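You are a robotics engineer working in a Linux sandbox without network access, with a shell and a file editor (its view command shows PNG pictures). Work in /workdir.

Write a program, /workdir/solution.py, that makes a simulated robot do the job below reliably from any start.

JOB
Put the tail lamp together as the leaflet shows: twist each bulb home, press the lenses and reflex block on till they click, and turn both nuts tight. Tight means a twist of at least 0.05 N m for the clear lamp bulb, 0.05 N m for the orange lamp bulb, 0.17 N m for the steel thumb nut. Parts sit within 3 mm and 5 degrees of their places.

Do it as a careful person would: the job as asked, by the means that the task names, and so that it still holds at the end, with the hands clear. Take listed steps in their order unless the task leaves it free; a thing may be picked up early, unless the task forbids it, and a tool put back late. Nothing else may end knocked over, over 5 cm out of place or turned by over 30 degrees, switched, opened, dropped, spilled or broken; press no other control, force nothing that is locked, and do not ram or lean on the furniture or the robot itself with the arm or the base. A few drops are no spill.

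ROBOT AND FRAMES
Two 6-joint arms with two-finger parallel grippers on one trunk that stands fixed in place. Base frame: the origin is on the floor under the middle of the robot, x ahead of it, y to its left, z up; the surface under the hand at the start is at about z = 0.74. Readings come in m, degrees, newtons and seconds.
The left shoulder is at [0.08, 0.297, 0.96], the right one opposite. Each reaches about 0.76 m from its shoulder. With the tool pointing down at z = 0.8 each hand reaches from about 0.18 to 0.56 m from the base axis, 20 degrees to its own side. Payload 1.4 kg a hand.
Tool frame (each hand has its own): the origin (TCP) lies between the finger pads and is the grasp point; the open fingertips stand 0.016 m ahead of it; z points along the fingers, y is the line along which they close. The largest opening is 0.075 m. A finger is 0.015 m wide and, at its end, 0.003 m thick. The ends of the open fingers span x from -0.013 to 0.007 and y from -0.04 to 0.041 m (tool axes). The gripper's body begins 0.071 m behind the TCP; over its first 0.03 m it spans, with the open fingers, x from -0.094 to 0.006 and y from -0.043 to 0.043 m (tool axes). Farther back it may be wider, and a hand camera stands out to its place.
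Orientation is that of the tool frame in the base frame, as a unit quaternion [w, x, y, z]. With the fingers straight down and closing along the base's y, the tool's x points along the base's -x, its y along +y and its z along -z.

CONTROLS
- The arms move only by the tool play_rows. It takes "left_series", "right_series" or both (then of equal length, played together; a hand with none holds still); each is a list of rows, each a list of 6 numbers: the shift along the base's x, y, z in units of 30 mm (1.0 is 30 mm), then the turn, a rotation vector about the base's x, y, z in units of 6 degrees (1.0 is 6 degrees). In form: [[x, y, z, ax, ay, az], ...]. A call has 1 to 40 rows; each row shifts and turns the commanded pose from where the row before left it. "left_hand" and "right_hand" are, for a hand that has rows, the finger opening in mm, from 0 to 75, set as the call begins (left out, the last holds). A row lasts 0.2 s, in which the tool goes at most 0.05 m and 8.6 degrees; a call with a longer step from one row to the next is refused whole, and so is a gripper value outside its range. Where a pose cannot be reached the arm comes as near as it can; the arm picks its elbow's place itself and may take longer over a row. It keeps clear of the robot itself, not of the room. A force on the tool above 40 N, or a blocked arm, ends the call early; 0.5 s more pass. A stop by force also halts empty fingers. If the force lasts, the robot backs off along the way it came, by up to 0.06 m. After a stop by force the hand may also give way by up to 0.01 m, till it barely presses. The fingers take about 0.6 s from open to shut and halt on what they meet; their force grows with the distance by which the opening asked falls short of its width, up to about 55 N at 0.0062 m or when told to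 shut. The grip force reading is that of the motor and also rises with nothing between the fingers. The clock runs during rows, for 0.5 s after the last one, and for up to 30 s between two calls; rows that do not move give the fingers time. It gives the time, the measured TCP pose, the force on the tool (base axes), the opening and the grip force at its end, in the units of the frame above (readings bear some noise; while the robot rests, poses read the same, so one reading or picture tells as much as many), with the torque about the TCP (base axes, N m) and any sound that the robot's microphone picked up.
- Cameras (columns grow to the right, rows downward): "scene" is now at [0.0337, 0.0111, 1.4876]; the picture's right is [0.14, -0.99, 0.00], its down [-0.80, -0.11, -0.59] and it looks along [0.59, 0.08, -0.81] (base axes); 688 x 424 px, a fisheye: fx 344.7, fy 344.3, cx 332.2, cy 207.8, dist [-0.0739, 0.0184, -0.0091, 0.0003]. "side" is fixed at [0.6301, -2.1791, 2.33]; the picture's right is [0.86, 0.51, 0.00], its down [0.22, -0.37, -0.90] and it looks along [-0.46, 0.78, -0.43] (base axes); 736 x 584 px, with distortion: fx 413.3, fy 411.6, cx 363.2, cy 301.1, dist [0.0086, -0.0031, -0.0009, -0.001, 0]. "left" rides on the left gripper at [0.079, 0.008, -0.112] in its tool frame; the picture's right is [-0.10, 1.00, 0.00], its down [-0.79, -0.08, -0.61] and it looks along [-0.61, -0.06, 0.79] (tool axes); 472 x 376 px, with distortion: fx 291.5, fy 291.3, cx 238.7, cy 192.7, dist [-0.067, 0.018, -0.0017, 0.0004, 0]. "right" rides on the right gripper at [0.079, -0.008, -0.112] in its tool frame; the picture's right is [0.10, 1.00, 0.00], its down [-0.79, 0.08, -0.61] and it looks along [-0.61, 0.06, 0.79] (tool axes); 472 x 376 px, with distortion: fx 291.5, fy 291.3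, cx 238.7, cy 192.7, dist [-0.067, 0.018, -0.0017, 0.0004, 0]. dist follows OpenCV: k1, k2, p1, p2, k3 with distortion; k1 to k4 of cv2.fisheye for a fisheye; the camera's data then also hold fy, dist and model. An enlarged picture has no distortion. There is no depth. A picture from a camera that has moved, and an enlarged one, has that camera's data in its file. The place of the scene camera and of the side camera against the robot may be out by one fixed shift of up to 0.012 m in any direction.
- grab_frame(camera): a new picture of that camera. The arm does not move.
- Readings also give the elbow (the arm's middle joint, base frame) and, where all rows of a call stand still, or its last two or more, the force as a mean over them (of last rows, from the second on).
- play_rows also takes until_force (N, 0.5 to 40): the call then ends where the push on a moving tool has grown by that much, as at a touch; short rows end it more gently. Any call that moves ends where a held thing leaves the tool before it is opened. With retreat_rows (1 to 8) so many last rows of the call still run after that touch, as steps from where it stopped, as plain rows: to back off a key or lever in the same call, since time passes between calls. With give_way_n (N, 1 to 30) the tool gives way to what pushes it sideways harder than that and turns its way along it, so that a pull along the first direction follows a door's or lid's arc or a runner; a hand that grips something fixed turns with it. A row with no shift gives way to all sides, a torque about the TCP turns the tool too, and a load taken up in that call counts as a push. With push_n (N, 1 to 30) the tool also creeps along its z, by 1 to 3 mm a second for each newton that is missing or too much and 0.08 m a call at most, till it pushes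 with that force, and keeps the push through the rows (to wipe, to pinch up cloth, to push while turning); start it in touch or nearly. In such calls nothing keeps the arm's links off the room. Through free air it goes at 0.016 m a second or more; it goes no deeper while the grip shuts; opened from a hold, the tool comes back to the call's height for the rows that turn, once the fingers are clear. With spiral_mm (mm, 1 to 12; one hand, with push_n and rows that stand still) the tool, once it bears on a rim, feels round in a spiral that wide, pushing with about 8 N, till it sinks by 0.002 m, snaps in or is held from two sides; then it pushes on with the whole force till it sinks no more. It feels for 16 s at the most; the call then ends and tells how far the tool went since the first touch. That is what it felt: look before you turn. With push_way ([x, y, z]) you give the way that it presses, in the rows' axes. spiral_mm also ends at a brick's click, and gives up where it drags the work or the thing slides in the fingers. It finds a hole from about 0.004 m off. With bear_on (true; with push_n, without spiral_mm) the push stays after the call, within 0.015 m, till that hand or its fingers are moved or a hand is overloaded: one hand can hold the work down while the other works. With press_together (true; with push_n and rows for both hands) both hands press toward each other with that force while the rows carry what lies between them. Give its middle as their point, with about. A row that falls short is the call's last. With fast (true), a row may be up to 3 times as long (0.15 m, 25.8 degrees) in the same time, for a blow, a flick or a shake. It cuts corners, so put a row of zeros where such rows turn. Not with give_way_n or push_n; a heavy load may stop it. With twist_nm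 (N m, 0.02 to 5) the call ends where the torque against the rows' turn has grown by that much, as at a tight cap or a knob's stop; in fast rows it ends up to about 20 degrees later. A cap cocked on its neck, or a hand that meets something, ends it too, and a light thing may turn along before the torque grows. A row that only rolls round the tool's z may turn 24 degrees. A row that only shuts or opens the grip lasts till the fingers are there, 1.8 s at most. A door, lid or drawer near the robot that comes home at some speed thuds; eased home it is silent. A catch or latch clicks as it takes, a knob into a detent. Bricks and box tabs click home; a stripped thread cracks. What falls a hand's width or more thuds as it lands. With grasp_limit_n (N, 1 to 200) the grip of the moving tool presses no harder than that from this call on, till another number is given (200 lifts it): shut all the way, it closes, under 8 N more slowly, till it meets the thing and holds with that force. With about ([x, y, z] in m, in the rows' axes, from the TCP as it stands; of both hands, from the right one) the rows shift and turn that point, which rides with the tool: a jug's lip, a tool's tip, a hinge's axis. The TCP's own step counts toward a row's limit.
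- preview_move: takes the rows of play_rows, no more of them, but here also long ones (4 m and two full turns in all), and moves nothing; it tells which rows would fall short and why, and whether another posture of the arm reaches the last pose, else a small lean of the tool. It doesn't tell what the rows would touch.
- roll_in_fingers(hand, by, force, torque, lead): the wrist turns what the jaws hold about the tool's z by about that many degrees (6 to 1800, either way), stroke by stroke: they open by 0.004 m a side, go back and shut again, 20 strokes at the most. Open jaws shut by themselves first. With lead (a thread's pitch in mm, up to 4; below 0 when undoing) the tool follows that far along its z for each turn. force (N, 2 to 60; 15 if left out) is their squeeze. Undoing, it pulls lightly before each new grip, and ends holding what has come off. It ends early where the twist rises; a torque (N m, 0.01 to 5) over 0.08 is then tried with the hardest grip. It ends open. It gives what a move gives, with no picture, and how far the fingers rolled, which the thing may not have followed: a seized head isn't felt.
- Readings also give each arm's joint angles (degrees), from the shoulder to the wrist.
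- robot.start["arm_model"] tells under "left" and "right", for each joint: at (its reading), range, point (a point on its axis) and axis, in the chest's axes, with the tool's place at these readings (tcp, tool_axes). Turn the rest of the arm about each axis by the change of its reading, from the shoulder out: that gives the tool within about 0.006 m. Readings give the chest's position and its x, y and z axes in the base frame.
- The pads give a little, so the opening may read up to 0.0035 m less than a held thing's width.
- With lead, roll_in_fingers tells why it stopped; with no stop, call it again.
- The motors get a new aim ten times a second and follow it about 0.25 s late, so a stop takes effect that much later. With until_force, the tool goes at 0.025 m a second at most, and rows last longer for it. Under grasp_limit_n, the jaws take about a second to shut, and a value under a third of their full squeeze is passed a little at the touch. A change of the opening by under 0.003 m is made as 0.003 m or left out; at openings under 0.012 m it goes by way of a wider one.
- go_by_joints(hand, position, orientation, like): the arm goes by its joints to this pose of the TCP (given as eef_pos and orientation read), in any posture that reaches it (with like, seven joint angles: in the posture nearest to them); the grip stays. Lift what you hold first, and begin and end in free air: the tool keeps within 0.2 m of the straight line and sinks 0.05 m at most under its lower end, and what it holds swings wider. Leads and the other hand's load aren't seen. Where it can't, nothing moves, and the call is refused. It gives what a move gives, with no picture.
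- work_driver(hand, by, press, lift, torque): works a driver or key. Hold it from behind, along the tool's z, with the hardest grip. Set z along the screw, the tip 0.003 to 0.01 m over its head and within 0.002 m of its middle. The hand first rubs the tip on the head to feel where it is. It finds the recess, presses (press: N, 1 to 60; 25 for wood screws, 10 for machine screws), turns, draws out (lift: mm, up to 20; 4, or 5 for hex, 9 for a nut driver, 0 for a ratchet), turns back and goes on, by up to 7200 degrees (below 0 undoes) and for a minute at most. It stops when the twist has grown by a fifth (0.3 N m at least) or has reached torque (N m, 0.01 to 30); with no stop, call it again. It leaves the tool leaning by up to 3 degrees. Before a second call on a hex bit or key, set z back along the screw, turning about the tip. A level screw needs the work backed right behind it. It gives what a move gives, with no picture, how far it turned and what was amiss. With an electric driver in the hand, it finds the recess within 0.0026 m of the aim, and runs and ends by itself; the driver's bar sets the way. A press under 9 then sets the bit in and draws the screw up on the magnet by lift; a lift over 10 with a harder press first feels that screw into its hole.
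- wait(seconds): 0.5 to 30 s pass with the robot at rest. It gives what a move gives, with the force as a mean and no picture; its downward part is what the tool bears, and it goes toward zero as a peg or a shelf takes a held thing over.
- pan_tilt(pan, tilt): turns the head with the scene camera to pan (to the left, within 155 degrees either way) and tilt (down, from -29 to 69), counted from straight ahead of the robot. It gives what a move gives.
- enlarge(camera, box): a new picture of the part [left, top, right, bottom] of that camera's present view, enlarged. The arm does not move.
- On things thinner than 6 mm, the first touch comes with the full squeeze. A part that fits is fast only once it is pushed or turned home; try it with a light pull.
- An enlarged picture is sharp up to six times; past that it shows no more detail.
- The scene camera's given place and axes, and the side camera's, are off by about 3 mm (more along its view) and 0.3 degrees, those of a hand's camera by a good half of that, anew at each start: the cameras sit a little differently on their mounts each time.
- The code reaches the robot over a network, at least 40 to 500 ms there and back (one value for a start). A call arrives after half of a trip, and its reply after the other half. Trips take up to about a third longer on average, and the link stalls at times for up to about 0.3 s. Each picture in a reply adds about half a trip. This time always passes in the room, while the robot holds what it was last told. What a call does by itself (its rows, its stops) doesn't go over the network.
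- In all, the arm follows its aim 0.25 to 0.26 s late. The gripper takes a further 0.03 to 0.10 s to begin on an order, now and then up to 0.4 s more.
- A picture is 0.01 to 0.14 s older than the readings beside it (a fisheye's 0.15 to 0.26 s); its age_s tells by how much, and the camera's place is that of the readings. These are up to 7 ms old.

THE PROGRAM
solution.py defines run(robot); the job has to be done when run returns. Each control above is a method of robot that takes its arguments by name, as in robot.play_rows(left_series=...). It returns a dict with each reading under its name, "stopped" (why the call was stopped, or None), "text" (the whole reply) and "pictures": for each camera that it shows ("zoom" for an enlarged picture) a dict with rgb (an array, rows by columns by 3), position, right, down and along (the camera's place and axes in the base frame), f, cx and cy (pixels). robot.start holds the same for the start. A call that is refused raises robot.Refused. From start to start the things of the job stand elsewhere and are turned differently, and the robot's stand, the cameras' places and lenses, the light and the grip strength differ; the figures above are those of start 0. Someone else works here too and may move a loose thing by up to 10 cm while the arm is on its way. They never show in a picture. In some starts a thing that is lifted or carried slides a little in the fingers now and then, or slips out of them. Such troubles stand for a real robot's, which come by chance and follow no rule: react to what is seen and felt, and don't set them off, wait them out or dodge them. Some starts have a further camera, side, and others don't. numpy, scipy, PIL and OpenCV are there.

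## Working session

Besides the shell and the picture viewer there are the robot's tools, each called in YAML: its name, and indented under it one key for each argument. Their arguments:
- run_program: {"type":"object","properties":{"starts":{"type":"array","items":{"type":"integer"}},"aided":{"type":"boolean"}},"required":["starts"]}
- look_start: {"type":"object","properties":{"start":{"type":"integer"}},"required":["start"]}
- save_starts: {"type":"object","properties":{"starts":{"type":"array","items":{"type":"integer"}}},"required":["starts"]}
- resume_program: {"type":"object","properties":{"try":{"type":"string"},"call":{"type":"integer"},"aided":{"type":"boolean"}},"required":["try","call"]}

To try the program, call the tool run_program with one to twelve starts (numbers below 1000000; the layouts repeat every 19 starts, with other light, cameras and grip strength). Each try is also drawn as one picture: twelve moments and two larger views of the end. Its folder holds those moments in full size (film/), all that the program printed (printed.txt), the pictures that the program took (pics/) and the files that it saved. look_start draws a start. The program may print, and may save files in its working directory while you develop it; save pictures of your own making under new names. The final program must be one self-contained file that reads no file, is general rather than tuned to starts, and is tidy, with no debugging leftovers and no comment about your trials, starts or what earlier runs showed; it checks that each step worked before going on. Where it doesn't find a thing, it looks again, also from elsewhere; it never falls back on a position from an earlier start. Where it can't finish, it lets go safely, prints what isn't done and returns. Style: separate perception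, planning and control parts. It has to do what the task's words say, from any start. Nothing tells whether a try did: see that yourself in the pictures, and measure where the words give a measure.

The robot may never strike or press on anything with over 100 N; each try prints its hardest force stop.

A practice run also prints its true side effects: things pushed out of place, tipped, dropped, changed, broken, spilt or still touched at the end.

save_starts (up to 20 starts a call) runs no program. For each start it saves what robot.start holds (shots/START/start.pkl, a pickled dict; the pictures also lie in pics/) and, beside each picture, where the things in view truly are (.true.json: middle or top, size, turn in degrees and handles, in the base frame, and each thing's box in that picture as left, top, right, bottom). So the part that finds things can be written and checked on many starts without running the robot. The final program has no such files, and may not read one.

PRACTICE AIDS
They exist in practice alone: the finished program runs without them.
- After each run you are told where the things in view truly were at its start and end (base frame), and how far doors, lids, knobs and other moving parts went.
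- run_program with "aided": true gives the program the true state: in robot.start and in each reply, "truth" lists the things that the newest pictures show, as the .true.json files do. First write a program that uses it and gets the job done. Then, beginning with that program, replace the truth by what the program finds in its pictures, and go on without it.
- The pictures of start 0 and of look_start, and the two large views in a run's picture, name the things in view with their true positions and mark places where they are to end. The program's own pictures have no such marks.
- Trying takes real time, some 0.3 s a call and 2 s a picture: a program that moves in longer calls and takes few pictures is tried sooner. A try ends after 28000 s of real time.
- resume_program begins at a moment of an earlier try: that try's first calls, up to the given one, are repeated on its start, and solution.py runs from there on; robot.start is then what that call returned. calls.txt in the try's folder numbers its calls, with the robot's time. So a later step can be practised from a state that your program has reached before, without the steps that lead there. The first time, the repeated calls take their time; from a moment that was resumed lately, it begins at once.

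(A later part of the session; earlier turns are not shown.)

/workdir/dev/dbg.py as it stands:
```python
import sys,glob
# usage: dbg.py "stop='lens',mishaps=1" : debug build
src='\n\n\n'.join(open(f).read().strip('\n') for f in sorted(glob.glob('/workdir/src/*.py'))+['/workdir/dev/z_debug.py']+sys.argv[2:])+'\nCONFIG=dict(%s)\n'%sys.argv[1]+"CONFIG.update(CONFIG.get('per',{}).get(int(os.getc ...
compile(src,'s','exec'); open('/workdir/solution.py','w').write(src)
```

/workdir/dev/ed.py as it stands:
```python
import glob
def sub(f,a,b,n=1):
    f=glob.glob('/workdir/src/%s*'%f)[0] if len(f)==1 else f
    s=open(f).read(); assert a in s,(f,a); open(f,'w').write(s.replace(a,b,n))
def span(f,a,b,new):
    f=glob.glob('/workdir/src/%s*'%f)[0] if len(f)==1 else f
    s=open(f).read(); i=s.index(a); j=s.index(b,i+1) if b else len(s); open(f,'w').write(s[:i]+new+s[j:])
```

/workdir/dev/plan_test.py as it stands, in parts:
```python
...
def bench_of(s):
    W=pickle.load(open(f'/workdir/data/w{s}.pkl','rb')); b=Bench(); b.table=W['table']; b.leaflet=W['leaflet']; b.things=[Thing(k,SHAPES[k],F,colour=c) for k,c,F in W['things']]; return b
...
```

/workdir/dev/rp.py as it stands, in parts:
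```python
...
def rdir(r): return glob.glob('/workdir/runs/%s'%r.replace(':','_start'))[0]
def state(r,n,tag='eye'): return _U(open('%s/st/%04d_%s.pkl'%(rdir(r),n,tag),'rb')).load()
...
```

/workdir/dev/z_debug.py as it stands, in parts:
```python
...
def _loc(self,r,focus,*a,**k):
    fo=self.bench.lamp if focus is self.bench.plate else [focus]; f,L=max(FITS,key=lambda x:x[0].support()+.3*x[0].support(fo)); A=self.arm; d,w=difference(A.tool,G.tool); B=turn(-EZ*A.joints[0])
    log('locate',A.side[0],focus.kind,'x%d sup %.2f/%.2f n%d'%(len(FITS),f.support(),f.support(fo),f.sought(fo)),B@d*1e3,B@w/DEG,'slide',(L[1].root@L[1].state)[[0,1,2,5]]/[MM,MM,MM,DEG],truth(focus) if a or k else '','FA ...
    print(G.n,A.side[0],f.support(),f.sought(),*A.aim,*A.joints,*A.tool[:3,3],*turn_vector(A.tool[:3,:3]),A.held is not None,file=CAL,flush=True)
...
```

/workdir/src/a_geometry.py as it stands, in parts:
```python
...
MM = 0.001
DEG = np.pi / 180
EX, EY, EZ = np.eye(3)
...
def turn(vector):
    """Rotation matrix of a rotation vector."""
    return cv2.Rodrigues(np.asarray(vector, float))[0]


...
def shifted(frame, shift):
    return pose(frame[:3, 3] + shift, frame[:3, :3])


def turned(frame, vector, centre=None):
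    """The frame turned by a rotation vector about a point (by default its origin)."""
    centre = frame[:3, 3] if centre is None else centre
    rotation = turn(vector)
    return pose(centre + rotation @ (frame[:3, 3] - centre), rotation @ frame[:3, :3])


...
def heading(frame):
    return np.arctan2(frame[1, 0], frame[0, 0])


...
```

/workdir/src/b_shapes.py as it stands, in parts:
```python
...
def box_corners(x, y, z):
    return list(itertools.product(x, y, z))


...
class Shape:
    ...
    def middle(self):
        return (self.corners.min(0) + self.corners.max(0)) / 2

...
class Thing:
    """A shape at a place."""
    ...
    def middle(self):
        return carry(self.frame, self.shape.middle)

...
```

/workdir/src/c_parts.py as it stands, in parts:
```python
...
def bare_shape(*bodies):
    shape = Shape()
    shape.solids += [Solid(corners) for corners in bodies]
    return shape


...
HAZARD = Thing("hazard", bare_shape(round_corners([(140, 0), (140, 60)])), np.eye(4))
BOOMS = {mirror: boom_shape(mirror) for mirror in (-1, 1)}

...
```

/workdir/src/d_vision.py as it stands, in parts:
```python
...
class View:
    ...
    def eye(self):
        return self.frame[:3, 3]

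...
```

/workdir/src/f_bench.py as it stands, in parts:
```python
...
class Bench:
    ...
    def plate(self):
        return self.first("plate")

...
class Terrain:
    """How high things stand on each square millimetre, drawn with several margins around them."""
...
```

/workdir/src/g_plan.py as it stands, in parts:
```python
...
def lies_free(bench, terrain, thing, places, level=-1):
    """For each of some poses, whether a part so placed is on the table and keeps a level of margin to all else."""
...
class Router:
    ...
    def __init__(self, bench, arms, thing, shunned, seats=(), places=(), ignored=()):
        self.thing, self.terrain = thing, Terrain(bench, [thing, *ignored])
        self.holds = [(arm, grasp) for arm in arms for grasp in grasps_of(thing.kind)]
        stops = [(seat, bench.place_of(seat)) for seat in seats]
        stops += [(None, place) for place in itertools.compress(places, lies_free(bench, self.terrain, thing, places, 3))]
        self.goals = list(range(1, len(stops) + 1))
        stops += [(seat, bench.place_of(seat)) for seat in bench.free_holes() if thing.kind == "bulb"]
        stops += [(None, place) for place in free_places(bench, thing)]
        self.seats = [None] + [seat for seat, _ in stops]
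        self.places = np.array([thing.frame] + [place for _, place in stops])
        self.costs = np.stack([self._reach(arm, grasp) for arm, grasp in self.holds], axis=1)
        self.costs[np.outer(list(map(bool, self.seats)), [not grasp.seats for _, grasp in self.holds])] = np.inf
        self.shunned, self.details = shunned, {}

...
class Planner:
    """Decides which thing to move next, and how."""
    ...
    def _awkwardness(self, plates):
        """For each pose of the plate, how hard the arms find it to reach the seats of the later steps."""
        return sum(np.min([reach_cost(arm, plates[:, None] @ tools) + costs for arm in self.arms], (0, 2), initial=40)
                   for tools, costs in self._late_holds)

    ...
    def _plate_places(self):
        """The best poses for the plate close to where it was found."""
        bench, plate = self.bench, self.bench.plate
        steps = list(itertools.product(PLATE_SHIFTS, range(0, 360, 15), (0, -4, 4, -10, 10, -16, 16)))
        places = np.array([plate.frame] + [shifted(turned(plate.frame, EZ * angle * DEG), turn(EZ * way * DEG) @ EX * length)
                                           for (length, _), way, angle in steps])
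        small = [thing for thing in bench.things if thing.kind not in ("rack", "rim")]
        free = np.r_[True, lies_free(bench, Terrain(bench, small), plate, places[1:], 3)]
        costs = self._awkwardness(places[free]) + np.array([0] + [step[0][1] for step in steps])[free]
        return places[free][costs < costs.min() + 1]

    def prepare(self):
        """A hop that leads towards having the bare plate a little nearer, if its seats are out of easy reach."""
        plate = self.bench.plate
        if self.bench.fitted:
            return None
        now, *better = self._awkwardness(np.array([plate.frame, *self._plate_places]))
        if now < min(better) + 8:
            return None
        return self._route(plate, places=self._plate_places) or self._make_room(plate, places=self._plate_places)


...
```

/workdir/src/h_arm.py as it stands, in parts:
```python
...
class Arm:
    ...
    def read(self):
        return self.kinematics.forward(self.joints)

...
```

run_program:
  starts: [105,103,104,98,108,112]
  aided: true

```text
start 105: the program ran to its end; ended at 1259 s after 743 calls; force stops 0; side effects: tl reflector is still touched; picture: runs/037_start105/film.png
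truly, at the start (base frame, m): lamp back plate middle [0.58, -0.018, 0.758], turned -46.0 degrees; lamp reflector middle [0.351, 0.163, 0.751], turned 50.0 degrees; lamp reflector middle [0.186, 0.153, 0.751], turned 134.0 degrees; lamp reflector middle [0.295, 0.253, 0.751], turned -20.0 degrees; lamp reflector middle [0.351, -0.039, 0.751], turned 31.0 degrees; lamp rim middle [0.618, 0.085, 0.746], turned -45.0 degrees; clear lamp bulb middle [0.562, -0.29, 0.75], turned -75.0 degrees; orange lamp bulb middle [0.291, 0.086, 0.751], turned -146.0 degrees; clear lamp bulb middle [0.413, -0.074, 0.751], turned 127.0 degrees; clear lamp bulb middle [0.305, 0.018, 0.751], turned 163.0 degrees; red lens middle [0.791, -0.149, 0.769], turned 13.0 degrees; orange lens middle [0.631, -0.239, 0.769], turned 152.0 degrees; clear lens middle [0.538, -0.184, 0.769], turned 152.0 degrees; red lens middle [0.743, -0.278, 0.769], turned -120.0 degrees; red reflex block middle [0.72, -0.383, 0.753], turned 46.0 degrees; steel thumb nut middle [0.433, 0.263, 0.748], turned -34.0 degrees
truly, at the end (base frame, m): lamp back plate middle [0.378, 0.084, 0.76], turned -30.0 degrees; lamp reflector middle [0.282, 0.14, 0.771], turned 25.0 degrees; lamp reflector middle [0.176, 0.15, 0.751], turned 121.0 degrees; lamp reflector middle [0.337, 0.109, 0.771], turned -54.0 degrees; lamp reflector middle [0.392, 0.076, 0.772], turned -41.0 degrees; lamp rim middle [0.618, 0.085, 0.746], turned -45.0 degrees; clear lamp bulb middle [0.562, -0.29, 0.75], turned -75.0 degrees; orange lamp bulb middle [0.303, 0.059, 0.751], turned 34.0 degrees; clear lamp bulb middle [0.413, -0.074, 0.751], turned 126.0 degrees; clear lamp bulb middle [0.305, 0.018, 0.751], turned 163.0 degrees; red lens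 middle [0.791, -0.149, 0.769], turned 13.0 degrees; orange lens middle [0.631, -0.239, 0.769], turned 152.0 degrees; clear lens middle [0.538, -0.184, 0.769], turned 152.0 degrees; red lens middle [0.743, -0.278, 0.769], turned -120.0 degrees; red reflex block middle [0.72, -0.383, 0.753], turned 46.0 degrees; steel thumb nut middle [0.433, 0.263, 0.748], turned -34.0 degrees
Mishap: the plate slipped out of the fingers.
Mishap: the reflector does not go into its seat.
Mishap: the reflector sticks on its way down.
Mishap: a bulb nearby has been moved.
Mishap: the reflector sticks on its way down.
Mishap: the reflector sticks on its way down.
Mishap: the reflector sticks on its way down.

start 103: the program ran to its end; ended at 1879 s after 1269 calls; force stops 0; side effects: none; picture: runs/037_start103/film.png
truly, at the start (base frame, m): lamp back plate middle [0.592, -0.05, 0.758], turned -91.0 degrees; lamp reflector middle [0.569, 0.211, 0.751], turned -16.0 degrees; lamp reflector middle [0.427, -0.092, 0.751], turned -161.0 degrees; lamp reflector middle [0.451, 0.338, 0.751], turned 26.0 degrees; lamp reflector middle [0.408, 0.032, 0.751], turned -172.0 degrees; lamp rim middle [0.727, -0.067, 0.746], turned -87.0 degrees; clear lamp bulb middle [0.445, -0.316, 0.751], turned 177.0 degrees; orange lamp bulb middle [0.498, 0.22, 0.751], turned 129.0 degrees; clear lamp bulb middle [0.676, 0.17, 0.751], turned -22.0 degrees; clear lamp bulb middle [0.498, 0.13, 0.751], turned 150.0 degrees; red lens middle [0.577, -0.498, 0.769], turned -38.0 degrees; orange lens middle [0.468, -0.43, 0.769], turned 16.0 degrees; clear lens middle [0.565, -0.316, 0.769], turned -92.0 degrees; red lens middle [0.447, -0.204, 0.769], turned -69.0 degrees;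 red reflex block middle [0.641, -0.314, 0.753], turned -9.0 degrees; steel thumb nut middle [0.69, 0.23, 0.748], turned -54.0 degrees
truly, at the end (base frame, m): lamp back plate middle [0.539, -0.069, 0.758], turned -99.0 degrees; lamp reflector middle [0.546, -0.023, 0.769], turned -63.0 degrees; lamp reflector middle [0.527, -0.149, 0.769], turned -175.0 degrees; lamp reflector middle [0.555, 0.041, 0.769], turned -23.0 degrees; lamp reflector middle [0.536, -0.085, 0.769], turned 176.0 degrees; lamp rim middle [0.539, -0.07, 0.758], turned -99.0 degrees; orange lamp bulb middle [0.546, -0.022, 0.782], turned 94.0 degrees; clear lamp bulb middle [0.556, 0.041, 0.782], turned 11.0 degrees; clear lamp bulb middle [0.537, -0.085, 0.782], turned 80.0 degrees; red lens middle [0.556, 0.041, 0.781], turned 81.0 degrees; orange lens middle [0.546, -0.022, 0.781], turned 81.0 degrees; clear lens middle [0.537, -0.085, 0.781], turned -99.0 degrees; red lens middle [0.527, -0.148, 0.781], turned -9.0 degrees; red reflex block middle [0.52, -0.195, 0.765], turned 81.0 degrees; steel thumb nut middle [0.564, 0.097, 0.772], turned -150.0 degrees; steel thumb nut middle [0.514, -0.235, 0.772], turned 27.0 degrees

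start 104: the program ran to its end; ended at 2599 s after 1402 calls; force stops 0; side effects: none; picture: runs/037_start104/film.png
truly, at the start (base frame, m): lamp back plate middle [0.597, -0.007, 0.758], turned -87.0 degrees; lamp reflector middle [0.514, 0.426, 0.751], turned -18.0 degrees; lamp reflector middle [0.723, 0.332, 0.751], turned -135.0 degrees; lamp reflector middle [0.626, 0.425, 0.751], turned 154.0 degrees; lamp reflector middle [0.567, 0.311, 0.751], turned 59.0 degrees; lamp rim middle [0.7, 0.0, 0.746], turned -90.0 degrees; clear lamp bulb middle [0.428, 0.066, 0.751], turned -160.0 degrees; orange lamp bulb middle [0.459, -0.046, 0.751], turned -122.0 degrees; clear lamp bulb middle [0.44, 0.187, 0.751], turned -65.0 degrees; clear lamp bulb middle [0.444, 0.354, 0.751], turned -34.0 degrees; red lens middle [0.52, -0.311, 0.769], turned 68.0 degrees; orange lens middle [0.488, -0.217, 0.769], turned 122.0 degrees; clear lens middle [0.462, -0.4, 0.769], turned 107.0 degrees; red lens middle [0.638, -0.252, 0.769], turned 38.0 degrees; red reflex block middle [0.489, -0.108, 0.753], turned -52.0 degrees; steel thumb nut middle [0.492, 0.192, 0.748], turned -74.0 degrees
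truly, at the end (base frame, m): lamp back plate middle [0.558, -0.026, 0.758], turned -95.0 degrees; lamp reflector middle [0.567, 0.085, 0.769], turned -73.0 degrees; lamp reflector middle [0.552, -0.107, 0.769], turned 160.0 degrees; lamp reflector middle [0.557, -0.042, 0.769], turned 90.0 degrees; lamp reflector middle [0.562, 0.021, 0.769], turned 10.0 degrees; lamp rim middle [0.558, -0.027, 0.758], turned -95.0 degrees; clear lamp bulb middle [0.551, -0.106, 0.782], turned -146.0 degrees; orange lamp bulb middle [0.562, 0.021, 0.782], turned 80.0 degrees; clear lamp bulb middle [0.567, 0.085, 0.782], turned 1.0 degrees; clear lamp bulb middle [0.557, -0.042, 0.782], turned 79.0 degrees; red lens middle [0.551, -0.106, 0.781], turned 175.0 degrees; orange lens middle [0.562, 0.021, 0.781], turned 175.0 degrees; clear lens middle [0.557, -0.042, 0.781], turned 85.0 degrees; red lens middle [0.567, 0.085, 0.781], turned -5.0 degrees; red reflex block middle [0.548, -0.153, 0.765], turned 85.0 degrees; steel thumb nut middle [0.544, -0.194, 0.772], turned -159.0 degrees
Mishap: the nut does not show where it should be.
Mishap: the fingers missed the block.

start 98: the program ran to its end; ended at 2268 s after 1336 calls; force stops 0; side effects: none; picture: runs/037_start98/film.png
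truly, at the start (base frame, m): lamp back plate middle [0.589, -0.036, 0.758], turned -91.0 degrees; lamp reflector middle [0.498, 0.299, 0.751], turned 47.0 degrees; lamp reflector middle [0.497, 0.165, 0.751], turned -77.0 degrees; lamp reflector middle [0.648, 0.296, 0.751], turned -92.0 degrees; lamp reflector middle [0.43, 0.055, 0.751], turned -60.0 degrees; lamp rim middle [0.705, -0.023, 0.746], turned -88.0 degrees; clear lamp bulb middle [0.428, -0.274, 0.751], turned 161.0 degrees; orange lamp bulb middle [0.732, -0.259, 0.751], turned 72.0 degrees; clear lamp bulb middle [0.395, -0.132, 0.751], turned -164.0 degrees; clear lamp bulb middle [0.401, -0.05, 0.751], turned 157.0 degrees; red lens middle [0.549, -0.42, 0.769], turned -120.0 degrees; orange lens middle [0.546, -0.321, 0.769], turned -172.0 degrees; clear lens middle [0.431, -0.498, 0.769], turned 44.0 degrees; red lens middle [0.685, -0.35, 0.769], turned -59.0 degrees; red reflex block middle [0.487, -0.158, 0.753], turned -147.0 degrees; steel thumb nut middle [0.568, 0.366, 0.748], turned 123.0 degrees
truly, at the end (base frame, m): lamp back plate middle [0.541, -0.053, 0.758], turned -99.0 degrees; lamp reflector middle [0.557, 0.058, 0.769], turned 10.0 degrees; lamp reflector middle [0.548, -0.005, 0.769], turned -105.0 degrees; lamp reflector middle [0.538, -0.069, 0.769], turned -150.0 degrees; lamp reflector middle [0.529, -0.133, 0.769], turned -67.0 degrees; lamp rim middle [0.541, -0.054, 0.758], turned -99.0 degrees; clear lamp bulb middle [0.538, -0.069, 0.782], turned 125.0 degrees; clear lamp bulb middle [0.558, 0.058, 0.782], turned -2.0 degrees; clear lamp bulb middle [0.529, -0.132, 0.782], turned 130.0 degrees; red lens middle [0.529, -0.132, 0.781], turned -9.0 degrees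; orange lens middle [0.548, -0.006, 0.781], turned 171.0 degrees; clear lens middle [0.538, -0.069, 0.781], turned 81.0 degrees; red lens middle [0.558, 0.058, 0.781], turned -9.0 degrees; red reflex block middle [0.522, -0.179, 0.765], turned -99.0 degrees; steel thumb nut middle [0.566, 0.113, 0.772], turned 4.0 degrees; steel thumb nut middle [0.515, -0.219, 0.772], turned -78.0 degrees
Mishap: the plate does not show where it should be.

start 108: the program ran to its end; ended at 1791 s after 1142 calls; force stops 0; side effects: none; picture: runs/037_start108/film.png
truly, at the start (base frame, m): lamp back plate middle [0.475, -0.249, 0.758], turned -95.0 degrees; lamp reflector middle [0.332, -0.087, 0.751], turned 95.0 degrees; lamp reflector middle [0.502, 0.115, 0.751], turned 164.0 degrees; lamp reflector middle [0.657, 0.173, 0.751], turned 51.0 degrees; lamp reflector middle [0.545, 0.221, 0.751], turned -128.0 degrees; lamp rim middle [0.602, -0.264, 0.746], turned -86.0 degrees; clear lamp bulb middle [0.328, 0.051, 0.751], turned -164.0 degrees; orange lamp bulb middle [0.325, -0.247, 0.751], turned 114.0 degrees; clear lamp bulb middle [0.691, 0.058, 0.751], turned 117.0 degrees; clear lamp bulb middle [0.435, 0.01, 0.751], turned 119.0 degrees; red lens middle [0.565, -0.545, 0.769], turned 139.0 degrees; orange lens middle [0.342, -0.344, 0.769], turned 177.0 degrees; clear lens middle [0.379, -0.635, 0.769], turned -170.0 degrees; red lens middle [0.352, -0.506, 0.769], turned 40.0 degrees; red reflex block middle [0.456, -0.556, 0.753], turned -123.0 degrees; steel thumb nut middle [0.378, 0.117, 0.748], turned -75.0 degrees
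truly, at the end (base frame, m): lamp back plate middle [0.472, -0.251, 0.758], turned -96.0 degrees; lamp reflector middle [0.476, -0.203, 0.769], turned 127.0 degrees; lamp reflector middle [0.47, -0.266, 0.769], turned 25.0 degrees; lamp rim middle [0.472, -0.25, 0.758], turned -96.0 degrees; red lens middle [0.464, -0.33, 0.781], turned -96.0 degrees; orange lens middle [0.476, -0.203, 0.781], turned 174.0 degrees; clear lens middle [0.47, -0.266, 0.781], turned -6.0 degrees; red lens middle [0.483, -0.139, 0.781], turned 174.0 degrees; red reflex block middle [0.459, -0.377, 0.765], turned 84.0 degrees; steel thumb nut middle [0.455, -0.418, 0.772], turned -163.0 degrees; steel thumb nut middle [0.488, -0.083, 0.772], turned 140.0 degrees
Mishap: the reflector does not show where it should be.

start 112: the program ran to its end; ended at 2145 s after 1295 calls; force stops 0; side effects: none; picture: runs/037_start112/film.png
truly, at the start (base frame, m): lamp back plate middle [0.538, -0.031, 0.758], turned -92.0 degrees; lamp reflector middle [0.421, 0.346, 0.751], turned -172.0 degrees; lamp reflector middle [0.447, 0.233, 0.751], turned 65.0 degrees; lamp reflector middle [0.581, 0.364, 0.751], turned 15.0 degrees; lamp reflector middle [0.604, 0.213, 0.751], turned -96.0 degrees; lamp rim middle [0.656, -0.049, 0.746], turned -88.0 degrees; clear lamp bulb middle [0.427, -0.207, 0.751], turned -164.0 degrees; orange lamp bulb middle [0.498, -0.296, 0.751], turned -100.0 degrees; clear lamp bulb middle [0.366, 0.053, 0.751], turned 8.0 degrees; clear lamp bulb middle [0.437, 0.165, 0.751], turned 134.0 degrees; red lens middle [0.687, -0.4, 0.769], turned -60.0 degrees; orange lens middle [0.402, -0.313, 0.769], turned 131.0 degrees; clear lens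 middle [0.467, -0.458, 0.769], turned -83.0 degrees; red lens middle [0.59, -0.28, 0.769], turned -2.0 degrees; red reflex block middle [0.381, -0.119, 0.753], turned -166.0 degrees; steel thumb nut middle [0.378, 0.184, 0.748], turned 159.0 degrees
truly, at the end (base frame, m): lamp back plate middle [0.52, -0.02, 0.758], turned -98.0 degrees; lamp reflector middle [0.526, 0.027, 0.769], turned 140.0 degrees; lamp reflector middle [0.534, 0.091, 0.769], turned 46.0 degrees; lamp reflector middle [0.517, -0.036, 0.769], turned -53.0 degrees; lamp reflector middle [0.509, -0.1, 0.769], turned -142.0 degrees; lamp rim middle [0.519, -0.02, 0.758], turned -98.0 degrees; clear lamp bulb middle [0.517, -0.036, 0.782], turned 77.0 degrees; orange lamp bulb middle [0.526, 0.028, 0.782], turned 59.0 degrees; clear lamp bulb middle [0.534, 0.091, 0.782], turned 14.0 degrees; clear lamp bulb middle [0.509, -0.099, 0.782], turned 49.0 degrees; red lens middle [0.534, 0.091, 0.781], turned -8.0 degrees; orange lens middle [0.526, 0.028, 0.781], turned 172.0 degrees; clear lens middle [0.517, -0.036, 0.781], turned -98.0 degrees; red lens middle [0.509, -0.099, 0.781], turned 82.0 degrees; red reflex block middle [0.503, -0.146, 0.765], turned -98.0 degrees; steel thumb nut middle [0.542, 0.147, 0.772], turned -120.0 degrees
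```

```bash
cd /workdir && dev/sum.sh 037
```

```text
== 037_start103
 |31 Rpla 35>35t |57 Rref 15>15 m. |91 Rref 20>20 m.s. |125 Lref 25>25 m. |157 Lref 30>30 m.s. |191 Rbul 50>-30 m.s. twT |250 Lbul 40>-40 m.s. twT |300 Rbul 0>0t |324 Rbul 40>-40 m. twT |374 Lbul 10>10t |396 Rbul 40>-40 m.s. twT |450 Rlen 25>25 m. m.s.!p |503 Rlen 40>40 m. m.s!p |562 Rlen 15>15 m.s. m.s.p!p |624 Rlen 45>45 m. m.!p |678 Rblo 35>35 m.!p |726 Rrim 50>50 m.s. |768 Rnut 25>25 m. tw~10T |907 Lnut 40>40 m. tw~33T
END 1269 t=1879 undone 0 real 2620 cpu 130
== 037_start104
 |39 Rlen 10>10t |71 Lnut 20>20t F:nut **76 the nut does not show where it should be** |86 Lnut 25>25t |107 Rpla 35>35t |129 Lref 25>25 m.s. |167 Lref 30>30 m.s. |203 Lref 35>35 m.s. |235 Lref 45>45 m. |264 Rbul 20>10t |294 Lbul 40>-40 m.s. twT |362 Lbul 40>-40 m.s. twT |417 Lbul -35>45 m.s. twT |470 Lbul 0>0t |492 Rbul 40>-40 m. twT |545 Rlen 30>30 m. m.!p |598 Rlen 45>45 m.s.. m.s.!p |665 Rlen 25>25 m. m.!p |716 Rlen 35>35t |742 Llen 60>60 m. m.s.!p |802 Rblo 45>45 **816 the fingers missed the block** F:blo |829 Rblo 5>5t |853 Rblo 30>30 m.s.!p |899 Lrim 45>45t |923 Rrim 40>40 m. |961 Lnut -20>-20 m. tw~27T |1251 Lnut 5>5t |1276 Rnut 20>20 m. tw~10T
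END 1402 t=2599 undone 0 real 3057 cpu 155
== 037_start105
 |31 Lref 0>0t |49 Lref 0>0t |67 Rpla 35>35t(77 stopped in row 8 (right hand): the held) **77 the plate slipped out of the fingers** |90 Rpla 25>25t F:bul |119 Lref 0>0 m.s..s..s..s..s. **219 the reflector does not go into its seat** |229 Lref 0>0 m.s.sss **286 the reflector sticks on its way down** |296 Lref 0>0 m.s.s |353 Lref 0>0 m.s..s.sss |435 Lref 5>5 F:bul **438 a bulb nearby has been moved** F:ref missreflector |449 Lref 5>5 m.s.sss **510 the reflector sticks on its way down** missreflector |526 Lref 0>0 m.s.sss **585 the reflector sticks on its way down** missreflector |601 Lref 0>0 m.s.sss **662 the reflector sticks on its way down** missreflector |678 Lref 15>15 m.s.sss **743 the reflector sticks on its way down**
END 743 t=1258 undone 14 real 1504 cpu 86
== 037_start108
 |32 Rref 0>0 m.ss |84 Rref 35>35 m.s. |121 Lref 40>40 m.s. |164 Lref 40>40t |184 Rref 20>20 F:ref **186 the reflector does not show where it should be** |196 Rref 30>30 m. |230 Rbul 35>-45 m.s. twT |284 Rbul 35>-45 m. twT |333 Rbul 35>-45 m.s. twT |390 drag F:bul |411 Lbul 50>-30k m. |450 Rbul 5>5 m. twT |503 Rlen 5>5 m. m.!p |548 Rlen 10>10 m. m.!p |601 Rlen 5>5 m. m.s.!p |662 Rlen 30>30 m. m.s.!p |719 Rblo 30>30 m.s.!p |765 Rrim 30>30 m.s. |803 Rnut 20>20 m. tw~10T |935 Lnut 35>35 m.s. tw~20T
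END 1142 t=1791 undone 0 real 2544 cpu 136
== 037_start112
 |31 Lref 20>20 m. |61 Lref 25>25 m.s. |103 Lref 35>35 m.s. |139 Lref 40>40 m.s. |174 Rbul 30>-50 m.s. twT |230 Lbul 40>-40 m. twT |282 Lbul 0>0t |304 Rbul 40>-40 m.s. twT |365 Rbul 0>0t |387 Rbul 40>-40 m.s. twT |441 Rlen 25>25 m. m!.s..p |514 Rlen 40>40 m. m.!p |568 Rlen 25>25 m. m.s.!p |625 Rlen 55>55t |650 Llen -20>-20 m.s. m.s.!p |711 Rblo 35>35 m.s(741 pop)!.ppppppppppppp!p |812 Rrim 40>40 m.s. |852 Lnut -10>-10 m. tw~24T |1113 drag F:nut |1133 Lnut 45>45 m. tw~10T
END 1295 t=2144 undone 0 real 2842 cpu 142
== 037_start98
 |31 Rblo 10>10t |51 Rpla 35>35t |77 Rpla 30>30t **83 the plate does not show where it should be** |87 Rpla 30>30t |111 Rref 25>25 m.s. |151 Lref 25>25 m.s. |185 Lref 35>35 m. |215 Lref 40>40 m. |251 Rlen 15>15t |269 Rbul 50>-30 m.s. twT |327 Lbul 40>-40 m.s. twT |387 Rbul -35>45 m. twT |433 Rbul 0>0t |456 Rbul -35>45 m. twT F:len |516 Rlen 30>30 m. m.!p |563 Rlen 40>40 m. m.s.!p |608 Rlen 25>25 m. m.!p |655 Rlen 50>50t |674 Llen 25>25 m. m.!p |721 Rblo 35>35 m.s.!p |765 Lrim 45>45t |787 Rrim 35>35 m.s. |825 Lnut 35>35 m. tw~33T |1160 Lnut 30>30t |1185 Rnut 10>10 m. tw~10T
END 1336 t=2268 undone 0 real 2830 cpu 151
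```

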